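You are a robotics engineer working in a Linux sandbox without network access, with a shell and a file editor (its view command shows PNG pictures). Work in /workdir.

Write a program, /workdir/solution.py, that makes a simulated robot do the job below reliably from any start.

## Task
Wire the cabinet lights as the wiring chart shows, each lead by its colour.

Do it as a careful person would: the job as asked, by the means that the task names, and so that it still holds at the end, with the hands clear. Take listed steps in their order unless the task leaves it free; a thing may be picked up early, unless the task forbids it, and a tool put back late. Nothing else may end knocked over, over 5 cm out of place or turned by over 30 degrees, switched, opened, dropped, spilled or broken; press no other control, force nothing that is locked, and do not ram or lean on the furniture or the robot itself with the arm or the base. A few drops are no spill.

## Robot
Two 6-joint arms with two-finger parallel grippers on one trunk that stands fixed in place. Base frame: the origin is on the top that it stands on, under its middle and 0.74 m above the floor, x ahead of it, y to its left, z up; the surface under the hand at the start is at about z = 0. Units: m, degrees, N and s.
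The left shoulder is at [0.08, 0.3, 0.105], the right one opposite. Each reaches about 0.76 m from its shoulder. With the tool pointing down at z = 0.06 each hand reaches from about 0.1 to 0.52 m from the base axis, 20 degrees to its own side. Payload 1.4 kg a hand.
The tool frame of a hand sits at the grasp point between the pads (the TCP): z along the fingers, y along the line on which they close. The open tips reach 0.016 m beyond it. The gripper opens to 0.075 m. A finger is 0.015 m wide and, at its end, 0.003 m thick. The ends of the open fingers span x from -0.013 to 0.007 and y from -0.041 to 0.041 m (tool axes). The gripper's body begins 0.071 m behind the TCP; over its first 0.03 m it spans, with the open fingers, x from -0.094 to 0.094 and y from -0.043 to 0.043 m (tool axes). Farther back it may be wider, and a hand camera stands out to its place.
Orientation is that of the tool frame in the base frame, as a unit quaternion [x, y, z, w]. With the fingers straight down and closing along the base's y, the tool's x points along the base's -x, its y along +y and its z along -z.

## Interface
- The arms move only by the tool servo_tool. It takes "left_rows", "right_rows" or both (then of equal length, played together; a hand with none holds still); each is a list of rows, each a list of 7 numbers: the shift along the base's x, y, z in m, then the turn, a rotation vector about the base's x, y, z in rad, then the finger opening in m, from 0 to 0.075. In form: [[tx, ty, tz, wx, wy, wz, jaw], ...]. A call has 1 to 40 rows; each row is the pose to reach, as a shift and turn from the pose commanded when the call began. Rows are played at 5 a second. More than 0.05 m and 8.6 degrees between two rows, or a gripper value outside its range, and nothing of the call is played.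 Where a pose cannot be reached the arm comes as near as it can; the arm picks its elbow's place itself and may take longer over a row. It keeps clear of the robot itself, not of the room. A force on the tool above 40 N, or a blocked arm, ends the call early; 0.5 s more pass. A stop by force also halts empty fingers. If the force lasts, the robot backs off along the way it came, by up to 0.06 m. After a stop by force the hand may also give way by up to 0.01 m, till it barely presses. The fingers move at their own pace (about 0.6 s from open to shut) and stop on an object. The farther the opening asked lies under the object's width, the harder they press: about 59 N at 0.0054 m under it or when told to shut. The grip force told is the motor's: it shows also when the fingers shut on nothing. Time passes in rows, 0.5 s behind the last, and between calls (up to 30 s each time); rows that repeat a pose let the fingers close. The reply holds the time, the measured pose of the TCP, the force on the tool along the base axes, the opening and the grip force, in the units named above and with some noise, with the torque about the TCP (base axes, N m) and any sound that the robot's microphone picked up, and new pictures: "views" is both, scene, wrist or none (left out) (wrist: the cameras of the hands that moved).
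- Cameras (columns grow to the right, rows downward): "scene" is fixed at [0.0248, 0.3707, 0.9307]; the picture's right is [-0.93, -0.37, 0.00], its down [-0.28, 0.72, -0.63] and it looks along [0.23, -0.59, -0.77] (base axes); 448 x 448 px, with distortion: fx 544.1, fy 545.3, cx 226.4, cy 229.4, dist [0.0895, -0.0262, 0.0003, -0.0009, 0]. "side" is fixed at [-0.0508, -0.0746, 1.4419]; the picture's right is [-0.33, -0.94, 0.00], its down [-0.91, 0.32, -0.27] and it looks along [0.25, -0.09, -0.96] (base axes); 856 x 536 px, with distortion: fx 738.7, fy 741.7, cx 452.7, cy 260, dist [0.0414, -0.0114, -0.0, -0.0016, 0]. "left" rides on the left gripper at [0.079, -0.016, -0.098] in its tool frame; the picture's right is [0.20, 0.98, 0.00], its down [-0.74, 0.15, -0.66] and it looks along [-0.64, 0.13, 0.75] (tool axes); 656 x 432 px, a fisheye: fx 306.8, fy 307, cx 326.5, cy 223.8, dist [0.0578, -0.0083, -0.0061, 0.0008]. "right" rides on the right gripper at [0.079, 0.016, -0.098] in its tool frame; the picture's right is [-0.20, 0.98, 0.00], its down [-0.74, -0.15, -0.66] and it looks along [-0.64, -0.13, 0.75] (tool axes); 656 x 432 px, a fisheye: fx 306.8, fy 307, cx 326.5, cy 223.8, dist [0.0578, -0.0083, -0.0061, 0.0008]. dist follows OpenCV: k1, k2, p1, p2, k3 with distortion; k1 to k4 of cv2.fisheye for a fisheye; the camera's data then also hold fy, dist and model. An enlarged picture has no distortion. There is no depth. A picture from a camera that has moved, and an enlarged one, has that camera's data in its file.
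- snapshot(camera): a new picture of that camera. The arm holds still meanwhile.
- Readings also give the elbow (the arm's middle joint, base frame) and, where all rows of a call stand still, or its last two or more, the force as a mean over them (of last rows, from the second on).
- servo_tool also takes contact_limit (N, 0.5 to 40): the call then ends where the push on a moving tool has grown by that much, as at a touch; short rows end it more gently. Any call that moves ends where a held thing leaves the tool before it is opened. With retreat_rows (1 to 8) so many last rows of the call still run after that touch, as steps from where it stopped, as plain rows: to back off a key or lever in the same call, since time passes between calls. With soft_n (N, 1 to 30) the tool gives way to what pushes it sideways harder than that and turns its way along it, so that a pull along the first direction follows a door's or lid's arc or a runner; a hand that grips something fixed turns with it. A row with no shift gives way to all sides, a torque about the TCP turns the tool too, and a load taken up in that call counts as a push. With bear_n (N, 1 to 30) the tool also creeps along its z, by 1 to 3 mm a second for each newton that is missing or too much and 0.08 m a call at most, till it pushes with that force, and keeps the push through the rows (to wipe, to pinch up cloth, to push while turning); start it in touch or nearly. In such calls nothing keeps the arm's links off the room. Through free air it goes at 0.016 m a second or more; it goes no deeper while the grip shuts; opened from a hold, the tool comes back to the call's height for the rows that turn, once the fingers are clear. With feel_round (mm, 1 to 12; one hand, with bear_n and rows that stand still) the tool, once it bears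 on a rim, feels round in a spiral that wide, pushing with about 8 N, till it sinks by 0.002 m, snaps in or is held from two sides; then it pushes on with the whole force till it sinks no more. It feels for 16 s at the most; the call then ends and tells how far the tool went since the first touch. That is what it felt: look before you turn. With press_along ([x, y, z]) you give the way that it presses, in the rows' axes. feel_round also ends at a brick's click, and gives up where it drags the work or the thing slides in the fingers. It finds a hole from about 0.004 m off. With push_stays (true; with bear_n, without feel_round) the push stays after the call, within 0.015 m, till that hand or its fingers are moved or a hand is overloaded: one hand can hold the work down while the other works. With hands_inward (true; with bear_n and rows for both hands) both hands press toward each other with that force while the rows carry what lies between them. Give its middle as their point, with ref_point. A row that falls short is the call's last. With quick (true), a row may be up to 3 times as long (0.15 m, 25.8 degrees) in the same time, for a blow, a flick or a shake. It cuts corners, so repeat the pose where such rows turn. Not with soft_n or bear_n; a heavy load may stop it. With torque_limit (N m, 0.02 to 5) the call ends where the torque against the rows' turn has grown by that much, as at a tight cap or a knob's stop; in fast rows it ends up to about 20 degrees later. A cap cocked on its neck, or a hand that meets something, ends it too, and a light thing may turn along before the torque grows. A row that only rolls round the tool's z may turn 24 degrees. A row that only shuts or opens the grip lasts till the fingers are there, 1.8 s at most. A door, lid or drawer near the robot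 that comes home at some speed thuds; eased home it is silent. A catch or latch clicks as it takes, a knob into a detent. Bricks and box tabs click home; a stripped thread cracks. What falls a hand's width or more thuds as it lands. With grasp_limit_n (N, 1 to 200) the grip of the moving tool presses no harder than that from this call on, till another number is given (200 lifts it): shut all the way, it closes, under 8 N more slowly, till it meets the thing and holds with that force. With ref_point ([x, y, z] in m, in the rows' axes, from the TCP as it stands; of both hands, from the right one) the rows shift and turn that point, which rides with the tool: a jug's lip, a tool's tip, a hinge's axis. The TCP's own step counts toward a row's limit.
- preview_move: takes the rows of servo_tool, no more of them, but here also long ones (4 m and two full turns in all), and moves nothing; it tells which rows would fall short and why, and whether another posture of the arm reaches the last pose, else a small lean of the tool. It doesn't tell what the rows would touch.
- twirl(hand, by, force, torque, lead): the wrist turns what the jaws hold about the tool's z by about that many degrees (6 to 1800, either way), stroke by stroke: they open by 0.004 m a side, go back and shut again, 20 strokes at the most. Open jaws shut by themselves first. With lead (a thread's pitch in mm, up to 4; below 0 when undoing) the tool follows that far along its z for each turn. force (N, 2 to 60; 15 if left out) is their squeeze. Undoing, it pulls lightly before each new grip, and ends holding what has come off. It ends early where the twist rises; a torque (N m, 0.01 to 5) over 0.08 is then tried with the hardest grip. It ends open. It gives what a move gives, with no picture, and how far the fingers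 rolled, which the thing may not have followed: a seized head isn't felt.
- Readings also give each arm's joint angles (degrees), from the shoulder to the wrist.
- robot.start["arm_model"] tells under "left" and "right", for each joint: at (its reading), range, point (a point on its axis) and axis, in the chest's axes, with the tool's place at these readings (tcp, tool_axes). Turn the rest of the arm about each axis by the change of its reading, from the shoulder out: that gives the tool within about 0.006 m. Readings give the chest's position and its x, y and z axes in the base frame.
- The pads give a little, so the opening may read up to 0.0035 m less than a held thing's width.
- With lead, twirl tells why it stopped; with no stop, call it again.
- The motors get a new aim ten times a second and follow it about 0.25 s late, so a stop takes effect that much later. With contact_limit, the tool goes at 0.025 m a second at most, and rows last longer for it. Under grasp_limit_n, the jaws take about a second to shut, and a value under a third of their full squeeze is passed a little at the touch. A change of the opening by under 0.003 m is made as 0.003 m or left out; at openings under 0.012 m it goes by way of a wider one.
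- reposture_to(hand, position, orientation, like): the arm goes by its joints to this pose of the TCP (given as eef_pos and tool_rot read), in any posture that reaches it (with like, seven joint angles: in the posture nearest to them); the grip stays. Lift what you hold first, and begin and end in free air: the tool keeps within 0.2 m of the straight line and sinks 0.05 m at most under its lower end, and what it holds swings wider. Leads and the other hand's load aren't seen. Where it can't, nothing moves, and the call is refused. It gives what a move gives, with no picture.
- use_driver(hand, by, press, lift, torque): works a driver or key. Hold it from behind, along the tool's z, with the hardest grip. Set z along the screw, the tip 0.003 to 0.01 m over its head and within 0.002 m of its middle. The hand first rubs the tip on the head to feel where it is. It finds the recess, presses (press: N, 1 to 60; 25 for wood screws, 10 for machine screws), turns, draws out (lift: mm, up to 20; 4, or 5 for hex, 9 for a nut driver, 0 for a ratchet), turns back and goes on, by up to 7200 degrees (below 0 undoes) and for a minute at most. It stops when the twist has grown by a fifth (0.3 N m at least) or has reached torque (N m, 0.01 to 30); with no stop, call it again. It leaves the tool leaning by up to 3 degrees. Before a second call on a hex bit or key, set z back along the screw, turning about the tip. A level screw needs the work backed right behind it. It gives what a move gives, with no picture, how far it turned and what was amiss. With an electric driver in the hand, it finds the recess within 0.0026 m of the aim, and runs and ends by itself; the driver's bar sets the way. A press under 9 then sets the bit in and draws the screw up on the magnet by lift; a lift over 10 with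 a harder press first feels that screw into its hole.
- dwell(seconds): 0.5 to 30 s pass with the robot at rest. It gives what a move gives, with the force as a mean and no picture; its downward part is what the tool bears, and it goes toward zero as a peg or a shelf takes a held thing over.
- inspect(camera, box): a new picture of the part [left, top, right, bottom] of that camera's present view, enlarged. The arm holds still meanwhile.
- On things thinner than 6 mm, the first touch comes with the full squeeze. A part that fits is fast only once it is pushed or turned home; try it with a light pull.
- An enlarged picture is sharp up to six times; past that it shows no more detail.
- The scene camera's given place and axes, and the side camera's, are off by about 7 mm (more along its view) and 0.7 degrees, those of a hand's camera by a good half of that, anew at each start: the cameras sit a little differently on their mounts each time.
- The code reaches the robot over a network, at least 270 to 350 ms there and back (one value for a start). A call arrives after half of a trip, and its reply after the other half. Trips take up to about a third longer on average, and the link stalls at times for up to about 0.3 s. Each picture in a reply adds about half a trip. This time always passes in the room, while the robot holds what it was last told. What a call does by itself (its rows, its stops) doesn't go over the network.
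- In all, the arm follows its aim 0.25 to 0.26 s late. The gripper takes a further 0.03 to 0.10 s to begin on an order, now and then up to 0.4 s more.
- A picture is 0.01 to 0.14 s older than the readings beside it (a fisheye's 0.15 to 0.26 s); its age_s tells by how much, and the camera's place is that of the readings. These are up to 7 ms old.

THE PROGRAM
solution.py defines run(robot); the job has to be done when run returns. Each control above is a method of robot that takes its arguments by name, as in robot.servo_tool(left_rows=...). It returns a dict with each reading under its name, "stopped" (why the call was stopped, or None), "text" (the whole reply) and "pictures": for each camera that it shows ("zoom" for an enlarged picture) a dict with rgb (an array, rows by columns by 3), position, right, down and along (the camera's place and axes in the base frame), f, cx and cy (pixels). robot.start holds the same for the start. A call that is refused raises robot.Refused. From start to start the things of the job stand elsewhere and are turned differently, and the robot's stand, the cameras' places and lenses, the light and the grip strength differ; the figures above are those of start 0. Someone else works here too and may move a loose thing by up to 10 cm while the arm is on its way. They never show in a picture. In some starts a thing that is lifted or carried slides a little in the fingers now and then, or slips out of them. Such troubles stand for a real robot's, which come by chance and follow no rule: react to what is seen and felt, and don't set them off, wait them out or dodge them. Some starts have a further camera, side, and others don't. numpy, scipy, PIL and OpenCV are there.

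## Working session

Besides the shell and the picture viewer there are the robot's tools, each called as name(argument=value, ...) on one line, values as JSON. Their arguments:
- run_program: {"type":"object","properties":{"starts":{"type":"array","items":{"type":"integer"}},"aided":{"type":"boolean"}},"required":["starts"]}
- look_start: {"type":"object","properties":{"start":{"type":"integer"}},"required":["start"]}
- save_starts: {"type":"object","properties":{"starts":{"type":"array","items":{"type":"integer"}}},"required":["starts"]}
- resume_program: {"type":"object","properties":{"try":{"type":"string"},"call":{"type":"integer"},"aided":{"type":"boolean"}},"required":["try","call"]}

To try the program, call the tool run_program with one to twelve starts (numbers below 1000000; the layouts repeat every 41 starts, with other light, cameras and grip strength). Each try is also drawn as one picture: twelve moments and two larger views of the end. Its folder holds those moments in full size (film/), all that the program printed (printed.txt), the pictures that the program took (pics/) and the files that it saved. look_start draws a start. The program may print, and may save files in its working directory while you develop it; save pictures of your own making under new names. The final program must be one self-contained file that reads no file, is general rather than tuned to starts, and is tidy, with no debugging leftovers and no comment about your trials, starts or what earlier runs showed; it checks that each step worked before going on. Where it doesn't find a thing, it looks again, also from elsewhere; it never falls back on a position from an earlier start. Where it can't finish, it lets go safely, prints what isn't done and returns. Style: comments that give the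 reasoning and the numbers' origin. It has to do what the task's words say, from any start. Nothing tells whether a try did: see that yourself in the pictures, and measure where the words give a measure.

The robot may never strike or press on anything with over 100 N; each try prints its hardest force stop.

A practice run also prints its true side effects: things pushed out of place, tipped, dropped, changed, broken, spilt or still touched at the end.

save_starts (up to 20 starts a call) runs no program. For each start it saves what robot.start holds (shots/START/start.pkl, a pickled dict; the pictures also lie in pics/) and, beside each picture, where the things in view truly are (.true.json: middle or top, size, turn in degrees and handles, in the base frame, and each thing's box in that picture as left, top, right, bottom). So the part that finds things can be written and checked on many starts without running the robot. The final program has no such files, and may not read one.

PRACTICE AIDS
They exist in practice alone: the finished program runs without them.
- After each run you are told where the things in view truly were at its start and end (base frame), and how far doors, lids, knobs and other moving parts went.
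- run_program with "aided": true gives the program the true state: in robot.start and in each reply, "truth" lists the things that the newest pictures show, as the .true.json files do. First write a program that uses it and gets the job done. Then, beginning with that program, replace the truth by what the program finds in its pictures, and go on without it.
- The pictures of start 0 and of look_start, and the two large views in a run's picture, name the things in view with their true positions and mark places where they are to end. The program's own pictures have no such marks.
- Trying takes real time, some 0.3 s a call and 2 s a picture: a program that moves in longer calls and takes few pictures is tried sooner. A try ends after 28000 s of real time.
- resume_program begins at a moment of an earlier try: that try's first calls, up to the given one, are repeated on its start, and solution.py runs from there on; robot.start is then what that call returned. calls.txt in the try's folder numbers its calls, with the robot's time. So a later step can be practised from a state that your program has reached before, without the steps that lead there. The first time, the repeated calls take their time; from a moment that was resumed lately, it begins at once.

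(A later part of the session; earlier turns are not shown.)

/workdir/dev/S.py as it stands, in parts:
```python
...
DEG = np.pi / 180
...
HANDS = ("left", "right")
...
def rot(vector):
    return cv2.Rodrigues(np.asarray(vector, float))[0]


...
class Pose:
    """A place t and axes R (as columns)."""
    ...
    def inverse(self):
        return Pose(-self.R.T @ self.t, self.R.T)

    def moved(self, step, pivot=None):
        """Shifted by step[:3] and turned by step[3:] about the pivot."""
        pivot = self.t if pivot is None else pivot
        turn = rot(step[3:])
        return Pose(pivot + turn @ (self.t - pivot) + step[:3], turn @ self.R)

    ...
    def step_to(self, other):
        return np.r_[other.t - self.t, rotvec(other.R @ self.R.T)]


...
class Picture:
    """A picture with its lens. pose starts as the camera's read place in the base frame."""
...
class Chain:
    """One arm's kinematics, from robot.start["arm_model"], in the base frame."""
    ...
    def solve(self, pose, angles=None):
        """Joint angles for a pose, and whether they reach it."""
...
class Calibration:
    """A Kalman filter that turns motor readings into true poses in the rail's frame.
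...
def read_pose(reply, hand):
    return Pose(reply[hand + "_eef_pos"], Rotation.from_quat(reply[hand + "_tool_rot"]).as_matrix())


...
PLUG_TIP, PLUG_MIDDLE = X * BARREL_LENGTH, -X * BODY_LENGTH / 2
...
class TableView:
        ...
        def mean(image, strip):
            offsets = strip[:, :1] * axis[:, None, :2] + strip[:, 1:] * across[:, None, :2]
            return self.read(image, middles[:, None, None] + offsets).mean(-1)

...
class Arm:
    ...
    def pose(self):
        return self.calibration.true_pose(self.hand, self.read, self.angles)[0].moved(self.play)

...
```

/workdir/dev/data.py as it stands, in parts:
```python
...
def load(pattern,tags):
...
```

View /workdir/dev/m.png

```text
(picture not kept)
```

```bash
cd /workdir && cat > dev/t17.py <<'EOF'
from data import *
import sys
for r,n,ps,tool,T in load(sys.argv[1],('held',)):
    rail=Pose([*n['state'][:2],0],rot(Z*n['state'][2])); fit,nom=[Pose(*q) for q in n['plugs']]
    c=[t for t in n['truth'] if t['name']==n['colour']+' plug']
    t=min(c,key=lambda t:np.linalg.norm(rail.inverse()(t['centre'])-fit.t))
    pit=lambda P: -np.arcsin(P.R[2,0])/DEG
    print(r[9:],n['n'],n['colour'],n['hand'][0],'pitch true',90-t['tilt'],'nom %.1f fit %.1f'%(pit(nom),pit(fit)),'| z true',round(t['centre'][2]*1000),'nom %.1f fit %.1f'%(nom(PLUG_MIDDLE)[2]*1000,fit(PLUG_MIDDLE)[2]*1000),'dx %.1f'%((fit.t-nom.t)[0]*1000))
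EOF
python dev/t17.py '019*'; grep -A9 -m2 "plug in white" runs/019_start0/out.txt | grep -v "stops so" | cut -c1-150; grep -h settle runs/019*/out.txt | awk '{print $2}' | sort | uniq -c
```

```text
0 18 black r pitch true 1 nom 0.3 fit -1.2 | z true 33 nom 30.8 fit 30.9 dx 0.2
0 48 black r pitch true 1 nom 0.5 fit -0.6 | z true 33 nom 29.9 fit 30.3 dx 0.2
0 80 grey r pitch true 3 nom 0.6 fit 2.4 | z true 29 nom 30.5 fit 30.4 dx 1.2
0 134 grey r pitch true 0 nom 0.4 fit 2.0 | z true 30 nom 31.6 fit 31.3 dx -0.7
0 201 red r pitch true -1 nom -1.1 fit -1.0 | z true 33 nom 32.4 fit 32.3 dx -0.8
1 18 black l pitch true 2 nom 0.4 fit -0.6 | z true 35 nom 32.9 fit 33.5 dx 0.9
1 68 black l pitch true 4 nom -1.0 fit 2.5 | z true 34 nom 32.6 fit 33.3 dx -2.2
1 155 grey l pitch true 1 nom 1.5 fit 0.8 | z true 31 nom 30.3 fit 30.5 dx 0.9
1 189 grey l pitch true 1 nom 1.4 fit 1.0 | z true 30 nom 31.0 fit 30.9 dx -0.0
1 250 red r pitch true -1 nom 0.3 fit -4.2 | z true 34 nom 30.6 fit 30.7 dx 2.2
1 285 red r pitch true -2 nom -0.6 fit -3.5 | z true 34 nom 32.0 fit 32.7 dx 0.4
1 318 red r pitch true 35 nom -0.7 fit -0.2 | z true 26 nom 31.0 fit 31.1 dx 0.8
1 351 red r pitch true 2 nom -0.4 fit 1.1 | z true 30 nom 30.4 fit 30.7 dx 1.1
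1 385 white r pitch true -1 nom -0.4 fit -0.4 | z true 30 nom 32.4 fit 32.5 dx 0.9
1 417 white r pitch true -6 nom -1.0 fit -5.9 | z true 32 nom 33.2 fit 33.9 dx 2.4
14 21 black r pitch true 0 nom 0.0 fit -1.0 | z true 33 nom 30.5 fit 30.8 dx 0.6
14 53 black r pitch true 21 nom 0.6 fit 4.4 | z true 30 nom 29.0 fit 29.4 dx 1.6
14 70 black r pitch true 18 nom 0.4 fit 0.4 | z true 27 nom 27.5 fit 27.6 dx -0.1
14 87 black r pitch true 17 nom -0.0 fit -0.9 | z true 28 nom 28.7 fit 28.9 dx 0.0
14 104 black r pitch true 18 nom -0.3 fit 0.7 | z true 29 nom 29.9 fit 29.9 dx -0.2
14 121 black r pitch true 17 nom -0.2 fit -1.4 | z true 29 nom 29.5 fit 29.7 dx 0.1
14 153 black r pitch true 0 nom -0.1 fit -2.4 | z true 30 nom 28.7 fit 29.1 dx 0.9
14 185 grey r pitch true 0 nom 0.2 fit -0.4 | z true 28 nom 29.9 fit 30.0 dx 1.1
14 215 grey r pitch true -1 nom 0.1 fit -2.4 | z true 30 nom 29.6 fit 30.4 dx 4.0
14 294 red r pitch true -1 nom 0.1 fit -1.7 | z true 30 nom 30.0 fit 30.2 dx 1.6
14 326 red r pitch true 0 nom -0.2 fit -0.7 | z true 31 nom 31.1 fit 31.7 dx 1.3
14 361 white r pitch true 0 nom 0.2 fit 0.1 | z true 29 nom 30.5 fit 30.6 dx 1.2
14 399 white r pitch true -1 nom -0.6 fit -1.4 | z true 30 nom 31.0 fit 31.1 dx 1.4
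25 18 black l pitch true 1 nom 0.2 fit -2.1 | z true 29 nom 30.3 fit 29.8 dx 0.9
25 65 black l pitch true 0 nom -1.6 fit -2.1 | z true 34 nom 32.7 fit 33.3 dx 1.5
25 82 black l pitch true 1 nom -1.4 fit 0.7 | z true 30 nom 29.7 fit 29.9 dx -0.8
25 99 black l pitch true -1 nom -1.1 fit -0.3 | z true 30 nom 29.9 fit 30.1 dx -0.5
25 116 black l pitch true -2 nom -1.2 fit -0.0 | z true 29 nom 28.4 fit 28.6 dx -0.6
25 133 black l pitch true -3 nom -0.9 fit -3.4 | z true 30 nom 30.4 fit 30.6 dx 0.3
25 164 black l pitch true -1 nom -1.1 fit -2.8 | z true 35 nom 32.9 fit 33.4 dx 2.8
25 181 black l pitch true 1 nom -1.2 fit -1.2 | z true 30 nom 29.6 fit 29.6 dx -0.0
25 198 black l pitch true 1 nom -1.5 fit -1.6 | z true 31 nom 29.8 fit 29.8 dx -0.0
25 231 grey l pitch true -2 nom -1.5 fit -2.1 | z true 31 nom 31.7 fit 31.8 dx -0.8
25 266 grey l pitch true -2 nom -1.2 fit -0.0 | z true 33 nom 33.2 fit 33.3 dx -0.2
25 283 grey l pitch true -3 nom -2.0 fit -2.5 | z true 31 nom 31.7 fit 31.7 dx 0.4
25 360 red r pitch true 0 nom 0.2 fit -0.2 | z true 31 nom 29.7 fit 30.0 dx 2.2
25 377 red r pitch true 1 nom 0.5 fit 0.8 | z true 29 nom 28.1 fit 28.1 dx -0.1
25 394 red r pitch true 1 nom 0.7 fit 0.9 | z true 30 nom 30.3 fit 30.3 dx -0.0
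25 411 red r pitch true 1 nom 0.4 fit 0.5 | z true 30 nom 30.5 fit 30.5 dx -0.1
25 428 red r pitch true 1 nom 0.7 fit 0.7 | z true 28 nom 28.6 fit 28.6 dx -0.0
25 461 red r pitch true 1 nom 0.4 fit -0.1 | z true 33 nom 32.3 fit 32.6 dx -0.3
25 478 red r pitch true 2 nom 0.9 fit 1.0 | z true 29 nom 28.9 fit 28.9 dx -0.1
25 495 red r pitch true 2 nom 0.6 fit 1.4 | z true 29 nom 29.5 fit 29.5 dx -0.1
25 544 red r pitch true 2 nom 0.3 fit 1.4 | z true 32 nom 31.8 fit 31.6 dx 1.3
25 592 white r pitch true -1 nom -0.7 fit -0.7 | z true 31 nom 33.2 fit 32.8 dx 0.4
25 624 white r pitch true -2 nom -0.8 fit -0.8 | z true 31 nom 33.6 fit 33.5 dx 0.7
plug in white [-153.4 -251.9] LONG BAR IN right 22.0
  locate 293 right True 0.72 4.3 [0.2 0.9 0.5]
  hover 1.0 [-4.6 -2.8  0.9]
  locate 296 right True 0.75 2.5 [0.  0.7 0.5]
  low 1.0 [-0.7  0.3  1.8] [-0.1  0.2 -0.3]
--
plug in white [-153.1 -251.6] LONG BAR IN right 22.0
  locate 308 right True 0.74 2.3 [-0.1  0.6  0.7]
  hover 1.0 [-4.4 -3.1  0.9]
  locate 311 right True 0.72 2.2 [0.3 0.7 0.5]
  low 1.0 [-1.1 -0.   1.8] [-0.1  0.2 -0.3]
      5 2
     92 3
```

```bash
cd /workdir && grep -A22 -m1 "plug in white" runs/019_start0/out.txt | grep -v "stops so" | cut -c1-150; cat > dev/t18.py <<'EOF'
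from data import *
import sys
r,lo,hi=sys.argv[1],int(sys.argv[2]),int(sys.argv[3])
L=pickle.load(open('/workdir/runs/'+r+'/log.pkl','rb')); st=L[0][2]
aim={h:read_pose(st,h) for h in HANDS}; ch={h:Chain(st,h) for h in HANDS}; qp=None
for i,(name,k,o) in enumerate(L):
    if name!='servo_tool': continue
    h='left' if 'left_rows' in k else 'right'; R=np.array(k[h+'_rows'])
    aim[h]=read_pose(o,h) if o['stopped'] else aim[h].moved(R[-1,:6])
    if lo<=i<=hi:
        q=np.array(o[h+'_joint angles'])[Chain.JOINTS]*DEG
        qr,_=ch[h].solve(read_pose(o,h),q); qa,_=ch[h].solve(aim[h],qr)
        print(i,len(R),'q',q/DEG,'aim-read',(qa-qr)/DEG,np.round(read_pose(o,h).t*1000,1),o[h+'_wrist_force'],o[h+'_grip_width'])
EOF
python dev/t18.py 019_start0 294 302; python dev/t18.py 019_start1 8 30;  python dev/t18.py 019_start1 58 76
```

```text
plug in white [-153.4 -251.9] LONG BAR IN right 22.0
  locate 293 right True 0.72 4.3 [0.2 0.9 0.5]
  hover 1.0 [-4.6 -2.8  0.9]
  locate 296 right True 0.75 2.5 [0.  0.7 0.5]
  low 1.0 [-0.7  0.3  1.8] [-0.1  0.2 -0.3]
  settle 3 [-11.4  -1.9 -11.8] [-1.6  1.1  2.3]
  shut 0.0
SETBACK 301 the fingers did not shut on the white plug alone
  locate 305 right True 0.75 2.2 [-0.   0.2 -0.2]
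plugs white [(array([-153.1, -251.6]), np.float64(33.0)), (array([-202.5, -162.4]), np.float64(36.0))]
plug in white [-153.1 -251.6] LONG BAR IN right 22.0
  locate 308 right True 0.74 2.3 [-0.1  0.6  0.7]
294 5 q [-51.5  13.  109.6  55.6  68.7 -84.3] aim-read [-1.13  0.11  3.13 -2.58  1.33 -4.32] [ 275.2 -539.2   35.7] [0.3, 0.1, 1.6] 0.0276
297 9 q [-51.8  14.  109.9  54.5  68.8 -84.8] aim-read [-0.93 -0.41  3.44 -2.74  2.1  -3.93] [ 275.3 -542.1   29.5] [1.4, -1.2, 0.0] 0.0276
298 7 q [-51.8  13.6 110.   54.5  68.8 -84.9] aim-read [-0.86 -0.56  3.38 -2.73  2.12 -3.8 ] [ 275.1 -542.4   30.9] [1.8, -3.9, -0.5] 0.0276
299 7 q [-51.8  13.6 110.   54.5  68.8 -84.9] aim-read [-0.85 -0.55  3.36 -2.74  2.12 -3.79] [ 275.  -542.4   30.9] [1.4, -2.8, -0.6] 0.0276
300 7 q [-51.8  13.6 110.1  54.5  68.8 -84.9] aim-read [-0.85 -0.55  3.36 -2.74  2.12 -3.79] [ 275.  -542.4   30.9] [0.8, -2.5, -0.4] 0.0276
301 1 q [-52.   13.6 110.   54.5  68.8 -84.9] aim-read [-0.71 -0.55  3.39 -2.72  2.11 -3.87] [ 274.5 -543.2   31.2] [-0.7, 1.1, -0.5] 0.0
302 1 q [-52.   13.6 109.9  54.5  68.8 -85. ] aim-read [-0.7  -0.55  3.45 -2.76  2.09 -3.76] [ 274.6 -543.4   31.3] [-0.9, 1.7, -0.3] 0.028
8 5 q [-14.9 -11.5 139.3  33.1  92.7   7.1] aim-read [ 0.04  0.07  0.   -0.41 -0.1   0.08] [286.8 362.9  19.5] [-0.6, 0.5, 1.6] 0.0282
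11 3 q [-14.5 -12.1 141.1  30.5  92.3   6.7] aim-read [ 0.01 -0.18  0.22 -0.7  -0.11 -0.39] [288.2 360.5  15.2] [2.0, 1.0, 0.9] 0.0282
12 2 q [-14.6 -11.8 141.1  30.3  92.3   6.7] aim-read [-0.21  0.34 -0.3  -0.46 -0.38 -0.74] [288.7 361.1  14.7] [-2.6, -0.4, -0.8] 0.0282
13 2 q [-14.7 -11.4 140.8  30.3  92.3   6.6] aim-read [-0.03 -0.16 -0.08  0.01 -0.21 -0.54] [289.2 362.   13.9] [-2.1, -1.6, -1.0] 0.0282
14 2 q [-14.5 -11.6 140.6  30.5  92.3   6.7] aim-read [-0.1  -0.23 -0.02  0.49  0.01  0.04] [290.4 361.6  15.7] [-0.3, 0.2, -1.9] 0.0282
15 1 q [-14.6 -11.7 140.5  30.7  92.3   6.7] aim-read [-0.02 -0.1   0.06  0.28  0.01 -0.  ] [290.1 361.8  16.4] [1.7, -0.5, 0.4] 0.0111
16 14 q [ 19.5  -2.3 115.9  47.7  96.5  19. ] aim-read [-0.22  0.44  0.16 -0.31  0.32  0.16] [340.2 205.4  84. ] [-2.4, 1.1, -1.8] 0.0111
17 5 q [ 19.    0.4 122.4  39.3  96.6  19.1] aim-read [ 0.38  0.23  0.74 -1.39  0.42  0.12] [339.9 208.4  44.7] [0.0, -1.4, 1.2] 0.0111
19 7 q [ 15.9  13.8 108.   40.3  95.7  16.8] aim-read [-0.07 -0.16  0.14  0.16 -0.31 -0.86] [404.3 205.9  41.2] [-3.4, 0.2, -1.4] 0.0111
22 3 q [ 15.7  14.7 107.2  40.4  95.7  16.6] aim-read [-0.11 -0.05 -0.   -0.2  -0.32 -0.48] [407.4 206.4  39.7] [-4.1, 0.6, 0.2] 0.0111
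23 2 q [ 15.6  14.5 107.4  40.4  95.7  16.6] aim-read [-0.02 -0.21 -0.01  0.52 -0.05 -0.2 ] [406.7 207.   40.3] [3.4, -1.4, -0.7] 0.0111
24 2 q [ 15.7  14.6 107.3  40.4  95.7  16.6] aim-read [ 0.04  0.06 -0.28  0.34  0.03  0.09] [406.8 206.7  40.1] [-4.1, 0.2, -1.1] 0.0111
25 2 q [ 15.6  14.5 107.3  40.4  95.7  16.6] aim-read [ 0.08 -0.1  -0.23  0.39  0.01 -0.03] [407.1 207.4  40.3] [-1.6, -0.1, -1.0] 0.0111
26 4 q [ 15.2  15.1 106.3  40.1  95.7  16.6] aim-read [ 0.13  0.01 -0.16 -1.99  0.93 -0.29] [413.6 208.1  41.6] [-6.1, 0.5, -1.4] 0.0111
27 4 q [ 15.1  16.2 104.7  41.3  95.7  16.4] aim-read [-0.05 -0.07 -0.05 -5.86  1.63 -0.45] [416.2 207.7  42.5] [-10.4, 1.2, -1.9] 0.0111
28 4 q [ 15.   16.7 103.9  41.7  95.7  16.3] aim-read [-0.24 -0.13 -0.03 -9.57  2.47 -0.49] [418.5 208.1  42.4] [-10.1, -2.1, 2.3] 0.0111
29 4 q [ 14.9  16.8 103.7  41.8  95.6  16.3] aim-read [ -0.26   0.19  -0.61 -11.7    3.34  -0.5 ] [419.3 208.4  43.1] [-14.6, -0.3, 0.1] 0.0111
30 4 q [ 14.9  16.9 103.6  41.8  95.6  16.4] aim-read [ -0.26   0.19  -0.86 -13.88   4.05  -0.58] [419.8 208.2  43.3] [-13.2, -0.9, 1.5] 0.0111
58 5 q [ 25.8  11.7 114.8  40.1 107.2  47.3] aim-read [ 0.16  0.24  0.36  0.02 -0.96 -0.61] [367.6 171.4  22.9] [-0.9, 0.2, 1.7] 0.0276
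61 5 q [ 26.6  10.3 118.3  35.7 107.9  45.5] aim-read [ 0.13  0.09  0.21  0.68 -1.1  -0.52] [366.  170.9  17.4] [3.2, -1.1, 2.7] 0.0276
62 4 q [ 26.7  10.7 118.1  36.  108.2  45.5] aim-read [-0.18  0.22  0.38  1.27 -1.68 -0.6 ] [366.  170.5  16.6] [-2.6, 2.3, 3.8] 0.0276
63 4 q [ 26.6  10.7 118.   36.  108.2  45.4] aim-read [-0.08  0.04  0.51  1.29 -1.64 -0.53] [366.6 171.4  16.8] [-1.2, 1.3, 3.5] 0.0276
64 4 q [ 26.7  10.7 118.   36.1 108.2  45.4] aim-read [-0.16  0.06  0.52  1.26 -1.65 -0.37] [366.4 171.   16.9] [-1.8, 2.1, 2.7] 0.0276
65 1 q [ 26.6  10.6 118.   36.3 108.4  45.2] aim-read [ 0.01  0.12  0.44  1.03 -1.64 -0.13] [365.5 172.7  16.7] [2.5, -1.5, 3.9] 0.0108
66 11 q [ 19.6  -1.5 116.1  45.3  98.8  20.3] aim-read [ 0.03 -0.22  0.3   0.49 -0.79 -0.96] [350.7 207.1  81.6] [3.2, -1.9, 0.5] 0.0108
67 5 q [ 19.6   0.4 123.3  36.   98.7  19.9] aim-read [ 0.12  0.43  0.13  0.34 -0.58 -0.55] [349.6 207.6  43.4] [-0.9, 0.3, 2.4] 0.0108
69 7 q [ 16.7  10.7 113.3  32.3  98.4  17.4] aim-read [ 0.02  0.22 -0.12  0.14 -0.37 -0.79] [411.9 206.5  40. ] [-4.0, 0.0, -0.9] 0.0108
72 3 q [ 16.4  11.7 112.5  31.5  98.5  17.3] aim-read [-0.02  0.01  0.01  0.08 -0.53 -0.68] [418.8 206.7  39. ] [-3.9, 1.1, -0.4] 0.0108
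73 3 q [ 16.1  11.9 112.2  31.9  98.1  16.5] aim-read [ 0.06  0.14 -0.29  1.27 -0.56 -0.55] [418.7 207.6  38.7] [-3.4, 0.8, 0.0] 0.0108
74 3 q [ 16.4  11.4 112.9  31.   98.3  16.8] aim-read [ 0.03 -0.33  0.3   0.27  0.17  0.37] [418.5 206.4  39.2] [2.5, -0.2, 0.5] 0.0108
75 3 q [ 16.2  12.  112.1  32.   98.2  16.6] aim-read [ 0.    0.05 -0.09  1.11 -0.74 -0.69] [419.1 207.5  39. ] [-4.9, 2.1, -1.5] 0.0108
76 4 q [ 16.1  12.3 111.6  32.   98.4  16.7] aim-read [-0.05  0.02 -0.23 -2.74  0.7  -0.19] [421.5 208.4  39.6] [-6.7, -0.5, -2.0] 0.0108
```

```bash
cd /workdir && python - <<'EOF'
import pickle
L=pickle.load(open('runs/019_start0/log.pkl','rb'))
for i in (291,294,297): print(i,L[i][0],L[i][2]['text'][-420:].replace('\n',' | '))
print(L[295][2].keys(), L[295][2]['text'][:300])
EOF
cat > dev/t19.py <<'EOF'
from data import *
import sys
for r in sorted(glob.glob('/workdir/runs/019*')):
  L=pickle.load(open(r+'/log.pkl','rb')); st=L[0][2]; C=Calibration(st)
  aim={h:read_pose(st,h) for h in HANDS}; ch=C.chains; D=[]; E=[]
  for i,(name,k,o) in enumerate(L[:-2]):
    if name!='servo_tool': continue
    h='left' if 'left_rows' in k else 'right'; R=np.array(k[h+'_rows'])
    aim[h]=read_pose(o,h) if o['stopped'] else aim[h].moved(R[-1,:6])
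    if L[i+1][0]=='snapshot' and L[i+2][0]=='inspect':
        q=np.array(o[h+'_joint angles'])[Chain.JOINTS]*DEG
        P=[read_pose(o,h)]+[Picture(list(L[i+j][2]['pictures'].values())[0]).pose@C.mounts[h].inverse() for j in (1,2)]
        Q=[ch[h].solve(p,q)[0] for p in P+[aim[h]]]
        D.append(np.r_[P[1].t-P[0].t,P[2].t-P[1].t]*1000); E.append(np.r_[Q[3]-Q[0],Q[3]-Q[2]]/DEG)
  print(r[-8:],np.sqrt(np.mean(np.square(D),0)),np.median(np.abs(E),0))
EOF
python dev/t19.py
```

```text
291 preview_move every row is in reach
294 servo_tool 056, 0.176] | right_wrist_force: [0.3, 0.1, 1.6] | right_wrist_torque: [-0.01, 0.04, -0.03] | right_grip_width: 0.0276 | right_grasp_force: 0.0 | right_joint angles: [-51.5, 13.0, 0.0, 109.6, 55.6, 68.7, -84.3] | right_elbow: [0.11, -0.3621, 0.3621] | right joints allow a turn about the tool's z of: [210.0, -30.0] | chest position: [0.0001, -0.0, 0.1049] | chest axes: [[1.0, 0.0, 0.0], [0.0, 1.0, 0.0], [0.0, 0.0, 1.0]] | stops so far: 1
297 servo_tool 55, 0.176] | right_wrist_force: [1.4, -1.2, 0.0] | right_wrist_torque: [0.05, 0.02, -0.02] | right_grip_width: 0.0276 | right_grasp_force: 0.0 | right_joint angles: [-51.8, 14.0, 0.0, 109.9, 54.5, 68.8, -84.8] | right_elbow: [0.1119, -0.366, 0.3611] | right joints allow a turn about the tool's z of: [210.0, -30.0] | chest position: [0.0001, -0.0, 0.1049] | chest axes: [[1.0, 0.0, 0.0], [0.0, 1.0, 0.0], [0.0, 0.0, 1.0]] | stops so far: 1
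dict_keys(['stopped', 'text', 'taken', 'truth', 'pictures', 'real']) taken
9_start0 [0.48 0.35 0.38 0.07 0.04 0.04] [0.25 0.34 0.67 1.41 0.63 0.71 0.25 0.27 0.61 1.24 0.53 0.74]
9_start1 [0.36 0.24 0.31 0.21 0.11 0.14] [0.16 0.23 0.32 0.9  0.47 0.47 0.12 0.23 0.27 0.81 0.4  0.45]
_start14 [0.38 0.31 0.43 0.11 0.03 0.08] [0.15 0.37 0.5  0.72 0.51 0.52 0.16 0.31 0.51 0.64 0.38 0.42]
_start25 [0.42 0.41 0.36 0.08 0.07 0.11] [0.24 0.3  0.49 0.74 0.56 0.52 0.24 0.32 0.43 0.81 0.61 0.4 ]
```

```bash
cd /workdir && grep -h "  text" runs/019*/out.txt | sed -E 's/  text [0-9]+ //; s/stops so far: [0-9]+(, the hardest at 47 N)?//; s/[0-9.]+/N/g' | sort | uniq -c | sort -rn | cut -c1-330; cat > dev/t20.py <<'EOF'
from data import *
import sys
for r in sorted(glob.glob('/workdir/runs/'+sys.argv[1])):
  L=pickle.load(open(r+'/log.pkl','rb')); st=L[0][2]
  aim={h:read_pose(st,h) for h in HANDS}; out=[]
  for i,(name,k,o) in enumerate(L):
    if name!='servo_tool': continue
    h='left' if 'left_rows' in k else 'right'; R=np.array(k[h+'_rows'])
    aim[h]=read_pose(o,h) if o['stopped'] else aim[h].moved(R[-1,:6])
    if len(R)>9 or o['stopped']:
        s=read_pose(o,h).step_to(aim[h]); out.append(f"{i}{h[0]}:"+('STOP' if o['stopped'] else f"{np.linalg.norm(s[:3])*1000:.0f}/{np.linalg.norm(s[3:])/DEG:.1f}"))
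  print(r[-8:],' '.join(out))
EOF
python dev/t20.py '019_start[01]'
```

```text
    877 
     13 heard: snap | 
      8 heard: snap
      4  | stopped in row N (right hand): the arm was blocked; the commanded pose is now the measured one
      2  | stopped in row N (left hand): the arm was blocked; the commanded pose is now the measured one
      1 heard: pop, thud | 
      1 heard: pop, pop | 
      1 heard: pop | 
      1 heard: pop
      1  | stopped in row N (right hand): the arm was blocked (hand on something outside); the commanded pose is now the measured one
      1  | stopped in row N (left hand): the force on the tool passed its limit at N N (the readings are from after the stop); the commanded pose is now the measured one
      1  | stopped in row N (left hand): the arm was blocked (hand on something outside); the commanded pose is now the measured one
9_start0 6r:3/0.7 16r:2/0.6 38r:3/0.6 46r:2/0.8 68r:3/0.9 78r:2/0.8 99r:2/0.7 100l:3/0.8 103l:2/0.7 105r:3/1.1 111r:1/0.9 113l:4/0.7 120l:4/0.7 122l:2/0.5 124r:2/0.7 132r:2/1.2 138r:27/6.1 139r:26/6.2 140r:25/6.2 151r:STOP 156r:9/2.4 157l:2/0.8 159l:2/1.2 164l:4/0.6 176l:3/1.0 177r:11/2.7 179r:9/2.3 181l:4/0.3 185l:4/1.1 189r:6/1.4 199r:8/2.4 244r:18/3.5 263r:17/3.6 292r:17/3.4 304r:18/3.2 307r:18/3.5 319r:18/3.1 322r:16/3.3 334r:18/3.0 341r:16/3.6 353r:17/2.9 356r:18/3.5 368r:17/3.2 371r:17/3.2 383r:19/3.1
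9_start1 2l:1/0.8 6l:5/0.8 16l:3/0.6 34l:STOP 40l:4/1.1 50l:5/1.4 56l:5/0.7 66l:4/1.5 86l:STOP 96l:5/1.9 110l:5/2.0 124l:6/1.9 134l:3/1.9 143l:5/1.7 153l:1/1.1 177l:5/1.6 187l:3/1.8 193l:27/6.6 194l:25/6.6 195l:25/6.6 196l:25/6.6 205l:STOP 211l:7/1.6 220l:8/1.7 230l:32/7.2 234l:11/2.3 236l:10/2.3 238r:1/0.9 248r:1/0.8 266r:STOP 269r:5/1.7 273r:7/1.4 283r:7/1.3 306r:4/1.3 316r:7/1.4 333r:STOP 339r:2/0.9 349r:4/0.8 373r:3/0.7 383r:4/1.5 405r:2/0.8 415r:8/1.7 433r:6/1.2 434l:11/2.4 437l:12/2.7
```

```bash
cd /workdir && sed -E 's/\(\[-?[0-9.]+, -?[0-9.]+, -2[0-9.]+\], -?[0-9.]+, [0-9]+\),? ?//; s/ \[ ?-?[0-9.]+ +-?[0-9.]+ +-?[0-9.]+ ?\] \[\(/ [(/' /tmp/o25.txt | awk '/push/ && ($3==8 || $3==5 || $3==0) {next} {print}' | sed -n '1,125p' | cut -c1-90
```

```text
plug in black [-167.3 229.8] DIMMER IN left 22.0
 held 18 0.82 [ 0.9 -1.5 0.4] [ 0.9 -1.4 -0.5] [-0. -2.3 -0.3]
 push 26 4 () [8.7 0.6 3.6] [([-16.6, -2.5, 3.5], -89.0, 89)]
 push 28 12 () [14.5 1.3 2.4] [([-13.6, -2.5, 2.5], -89.0, 84)]
 ramp 29 15 [15.6 2.1 2.4] [([-13.6, -2.5, 2.5], -89.0, 84)]
 ramp 30 18 [16.6 2.5 2.9] [([-13.6, -2.5, 2.5], -89.0, 84)]
 ramp 31 21 [17.2 2.7 3.5] [([-13.6, -2.5, 2.5], -89.0, 84)]
 ramp 32 24 [18.1 3. 3.2] [([-12.6, -2.5, 2.5], -89.0, 84)]
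 ramp 33 27 [19.4 3.4 3.3] [([-12.6, -2.5, 2.5], -89.0, 83)]
 ramp 34 30 [20.4 4.3 3.9] [([-12.6, -2.5, 3.5], -89.0, 83)]
SETBACK 35 the left arm was stopped: stopped in row 4 (left hand): the arm was blocked; th
plug in black [-107.4 111.1] DRIVER B left 22.0
plug in black [-106.8 111.7] DIMMER IN left 22.0
 held 65 0.83 [ 1.5 -0. 0.8] [1.5 0. 0.6] [-0. -0.5 -0.1]
 push 73 4 () [4.4 7.2 0.9] [([-14.3, -0.5, 1.5], -88.0, 89)]
 push 75 12 () [6.2 8.1 1. ] [([-13.3, 0.5, 1.5], -88.0, 88)]
 push 77 4 () [ 4.5 8.3 -0.6] [([-14.2, 1.5, -0.5], -88.0, 88)]
 push 79 12 () [6.6 9.6 0.2] [([-13.2, 1.5, 0.5], -88.0, 88)]
 held 82 0.82 [-0.8 0. -0.6] [-0.8 -0.1 0.2] [-0. 2.1 0.3]
 push 90 4 () [3.8 4.3 2.8] [([-14.3, -3.4, 2.5], -89.0, 90)]
 push 92 12 () [5.7 5.5 3. ] [([-14.3, -2.4, 2.5], -89.0, 90)]
 push 94 4 () [4.2 7.9 0.5] [([-14.3, 0.6, 0.5], -89.0, 90)]
 push 96 12 () [6. 9.1 1.6] [([-13.3, 1.6, 0.5], -89.0, 90)]
 held 99 0.79 [-0.5 0. -0.1] [-0.5 -0. 0.2] [-0. 0.8 0.2]
 push 107 4 () [ 2.8 6.3 -1.6] [([-14.3, -1.3, -1.5], -89.0, 91)]
 push 109 12 () [ 4.8 6.9 -0.7] [([-14.3, -1.3, -1.5], -89.0, 91)]
 push 111 4 () [ 3. 8.9 -3.6] [([-14.3, 2.7, -3.5], -89.0, 91)]
 push 113 12 () [ 5.1 10.4 -2.4] [([-13.3, 2.7, -2.5], -89.0, 90)]
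 held 116 0.79 [-0.6 0.1 -0.3] [-0.6 -0. 0.2] [-0. 1.1 0.2]
 push 124 4 () [2.3 5.8 3.6] [([-14.4, -1.2, 3.5], -89.0, 92)]
 push 126 12 () [4.5 6.8 4.1] [([-14.4, -1.2, 3.5], -89.0, 92)]
 push 128 4 () [2.8 8.3 2.2] [([-14.3, 1.8, 1.5], -89.0, 92)]
 push 130 12 () [4.3 8.7 3.7] [([-13.3, 1.8, 1.5], -89.0, 92)]
 held 133 0.81 [0.3 0.1 1.2] [0.3 0.1 0.2] [-0. -2.5 0.1]
 push 141 4 () [4.4 2. 0.6] [([-12.4, -5.2, -0.5], -90.0, 91)]
 push 143 12 () [9.7 3. 1.3] [([-9.4, -5.2, 0.5], -90.0, 91)]
 ramp 144 15 [14.7 2.5 1.9] [([-4.4, -5.3, 0.5], -89.0, 91)]
 relax 145 [11. 1.6 -0. ] [([-4.4, -5.3, 0.5], -90.0, 92)]
plug in black [-18.9 96.4] DRIVER B left 22.0
 held 164 0.85 [ 2.8 -0.3 1.1] [ 2.8 -0.1 0.4] [ 0. -1.8 -0.5]
 push 172 4 () [3.9 3.9 2.2] [([-13.6, -3.3, 2.5], -88.0, 89)]
 push 174 12 () [6.1 4. 3.1] [([-13.6, -3.3, 2.5], -88.0, 88)]
 push 176 4 () [4.3 3.4 0.9] [([-13.6, -3.3, 0.5], -88.0, 89)]
 push 178 12 () [7.1 1.5 2.8] [([-11.6, -5.3, 1.5], -88.0, 88)]
 held 181 0.86 [-0. 0.1 0. ] [-0. 0. 0.] [ 0. -0. 0.1]
 push 189 4 () [4.3 3.5 4.3] [([-13.5, -3.4, 4.5], -88.0, 89)]
 push 191 12 () [5.7 3.9 3.9] [([-13.5, -2.4, 3.5], -88.0, 88)]
 push 193 4 () [4.4 6.5 2.4] [([-13.5, 0.6, 1.5], -88.0, 88)]
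 push 195 12 () [6.1 6.9 3.8] [([-12.5, 0.6, 2.5], -88.0, 88)]
 held 198 0.85 [-0. -0. 0.] [-0. -0. 0.] [ 0. -0. 0.]
 push 206 4 () [5.4 1.2 0.4] [([-11.5, -5.5, 0.5], -89.0, 89)]
 push 208 12 () [8.9 1.8 1.6] [([-10.5, -5.5, 1.5], -89.0, 89)]
 ramp 209 15 [11. 2.1 1.8] [([-8.5, -5.5, 1.5], -89.0, 89)]
 ramp 210 18 [12.8 1.8 2.1] [([-7.5, -5.5, 1.5], -89.0, 88)]
 ramp 211 21 [16.9 1.9 1.6] [([-3.5, -5.6, 0.5], -89.0, 89)]
 relax 212 [12.8 0.8 0.7] [([-3.5, -5.6, 0.5], -89.0, 89)]
plug in grey [-53.9 170.3] SPOT IN left 22.0
 held 231 0.53 [-0.8 -0.1 0.4] [-0.8 -0.3 0.2] [-0. -0.5 0.3]
 push 239 4 () [ 1.6 -0.7 2. ] [([-11.0, -7.5, -0.5], -88.0, 92)]
 push 241 12 () [ 6. -1.1 2.4] [([-8.0, -7.5, -0.5], -89.0, 92)]
 ramp 242 15 [ 7.1 -1.6 2.7] [([-8.0, -7.5, 0.5], -89.0, 91)]
 ramp 243 18 [ 8.7 -2. 3. ] [([-7.0, -7.5, 0.5], -89.0, 91)]
 ramp 244 21 [12.1 -2. 2.6] [([-4.0, -6.6, 0.5], -89.0, 91)]
 relax 245 [7.4 1. 1.5] [([-4.0, -6.6, -0.5], -89.0, 92)]
plug in grey [-94.5 112.4] DRIVER A left 22.0
 held 266 0.48 [-0.2 -0.3 -0.4] [-0.2 -0.3 0.1] [ 0. 1.2 -0.1]
 push 274 4 () [ 1. 3.9 -0.2] [([-15.3, -3.4, -0.5], -89.0, 91)]
 push 276 12 () [2.4 4.2 0.6] [([-15.3, -3.4, -0.5], -89.0, 91)]
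 push 278 4 () [1. 4.1 0. ] [([-15.3, -2.4, -1.5], -89.0, 91)]
 push 280 12 () [2.4 4.2 0.5] [([-15.3, -2.4, -1.5], -89.0, 91)]
 held 283 0.44 [ 0.4 -0.1 0.3] [ 0.4 -0.2 0. ] [ 0. -0.5 0.1]
 push 291 4 () [1.8 2.2 2. ] [([-14.3, -5.4, 0.5], -88.0, 91)]
 push 293 12 () [6.7 1.3 3. ] [([-11.3, -6.4, 0.5], -89.0, 91)]
 ramp 294 15 [8. 1. 3.] [([-10.3, -6.4, 0.5], -89.0, 91)]
 ramp 295 18 [9.6 1.4 3.3] [([-9.3, -6.4, 0.5], -89.0, 90)]
 ramp 296 21 [14.1 1.3 3.7] [([-5.3, -6.5, 0.5], -89.0, 90)]
 relax 297 [9.9 1.6 2. ] [([-5.3, -6.5, 0.5], -89.0, 90)]
plug in grey [ -2.8 286. ] DRIVER A left 22.0
plug in grey [ -9. 264.] DRIVER A left 22.0
plug in grey [ -1.3 265.3] DRIVER A left 22.0
plug in grey [-74.3 8. ] DRIVER A left 22.0
plug in red [-43.3 -9.6] LONG BAR LINK right 22.0
 held 360 0.96 [ 2.2 -0.1 0.4] [ 2.2 -0. 0.3] [ 0. -0.4 -0.2]
 push 368 4 () [3.1 3.5 1.3] [([-13.4, 3.6, 1.5], -89.0, 89)]
 push 370 12 () [4.8 2.6 1.8] [([-13.4, 3.6, 1.5], -89.0, 88)]
 push 372 4 () [ 2.9 4.3 -0.1] [([-13.4, 3.6, -0.5], -89.0, 88)]
 push 374 12 () [5. 2.2 0.9] [([-13.4, 3.6, -0.5], -89.0, 88)]
 held 377 1.0 [-0.1 0. -0.1] [-0.1 0. 0. ] [0. 0.3 0. ]
 push 385 4 () [5. 4.1 3.6] [([-13.3, 2.6, 2.5], -89.0, 89)]
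 push 387 12 () [7.1 3.3 3.1] [([-13.3, 2.6, 1.5], -89.0, 88)]
 push 389 4 () [5.1 3.6 1.1] [([-13.3, 1.6, -0.5], -89.0, 87)]
 push 391 12 () [6.9 2.5 2.3] [([-13.3, 1.6, -0.5], -89.0, 88)]
 held 394 0.92 [-0. -0. -0.1] [-0. 0. -0.] [ 0. 0.2 -0. ]
 push 402 4 () [2.9 3.1 0.3] [([-13.4, 2.6, 0.5], -89.0, 89)]
 push 404 12 () [5.1 2.3 0.1] [([-13.4, 2.6, -1.5], -89.0, 88)]
 push 406 4 () [ 3.1 2.7 -1.3] [([-13.4, 2.6, -1.5], -89.0, 88)]
 push 408 12 () [ 5.1 1.7 -0. ] [([-13.4, 2.6, -1.5], -89.0, 88)]
 held 411 0.96 [-0.1 0. -0. ] [-0.1 -0. 0. ] [-0. 0.2 0.1]
 push 419 4 () [2.4 2.5 4.8] [([-13.4, 2.6, 5.5], -89.0, 89)]
 push 421 12 () [4.9 1.3 6.2] [([-13.4, 2.6, 5.5], -89.0, 89)]
 push 423 4 () [3.1 2. 3.7] [([-13.4, 2.6, 3.5], -89.0, 88)]
 push 425 12 () [4.8 1.3 5.9] [([-13.4, 2.6, 5.5], -89.0, 88)]
 held 428 0.96 [-0. 0.1 0. ] [-0. 0. -0.] [-0. -0. 0.1]
 push 436 4 () [ 2.8 1.9 -1.5] [([-13.4, 1.7, -1.5], -89.0, 89)]
 push 438 12 () [ 4.5 1.2 -1.4] [-0.7 0.5 -0.1] []
 push 440 4 () [ 2.8 2.5 -2.8] [([-13.4, 1.7, -3.5], -89.0, 88)]
 push 442 12 () [ 4.9 0.8 -1.7] [-0.6 0.6 -0.2] []
plug in red [-113.7 -103.3] LONG BAR LINK right 22.0
 held 461 0.95 [-0.3 0.1 0.4] [-0.3 -0.1 0.2] [-0. -0.5 0.4]
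 push 469 4 () [3. 2.8 1.1] [([-14.2, 2.1, 1.5], -90.0, 88)]
 push 471 12 () [4.8 2. 1.9] [([-14.2, 2.1, 1.5], -90.0, 88)]
 push 473 4 () [2.7 3. 0.8] [([-14.2, 1.1, 0.5], -90.0, 88)]
 push 475 12 () [5.3 0.8 3.1] [([-14.2, 1.1, 2.5], -90.0, 88)]
 held 478 0.94 [-0.1 0. 0. ] [-0.1 0. 0.1] [-0. 0.1 -0.1]
 push 486 4 () [2.9 1.8 4.1] [([-14.2, 0.2, 4.5], -90.0, 89)]
 push 488 12 () [4.8 0.1 5.3] [([-14.2, 0.2, 4.5], -90.0, 88)]
 push 490 4 () [3.8 0.2 1.8] [([-13.2, -1.8, 1.5], -90.0, 88)]
 push 492 12 () [ 6.6 -1.6 3.1] [([-12.2, -1.8, 2.5], -90.0, 87)]
 held 495 0.97 [-0.1 -0. -0.3] [-0.1 -0. 0. ] [-0. 0.8 -0.1]
 push 503 4 () [3. 1.6 0.9] [([-14.2, 1.2, 1.5], -90.0, 89)]
 push 505 12 () [ 8.9 -1.9 1.2] [([-9.2, -1.8, 1.5], -90.0, 89)]
 ramp 506 15 [10.3 -2.4 1.4] [([-9.2, -1.8, 1.5], -90.0, 88)]
 ramp 507 18 [11.3 -1.9 1.7] [([-8.2, -1.8, 1.5], -90.0, 88)]
 ramp 508 21 [15.7 -2.4 2.9] [([-4.2, -1.8, 1.5], -90.0, 89)]
 relax 509 [10.7 1.2 0.8] [([-4.2, -1.8, 0.5], -90.0, 89)]
```

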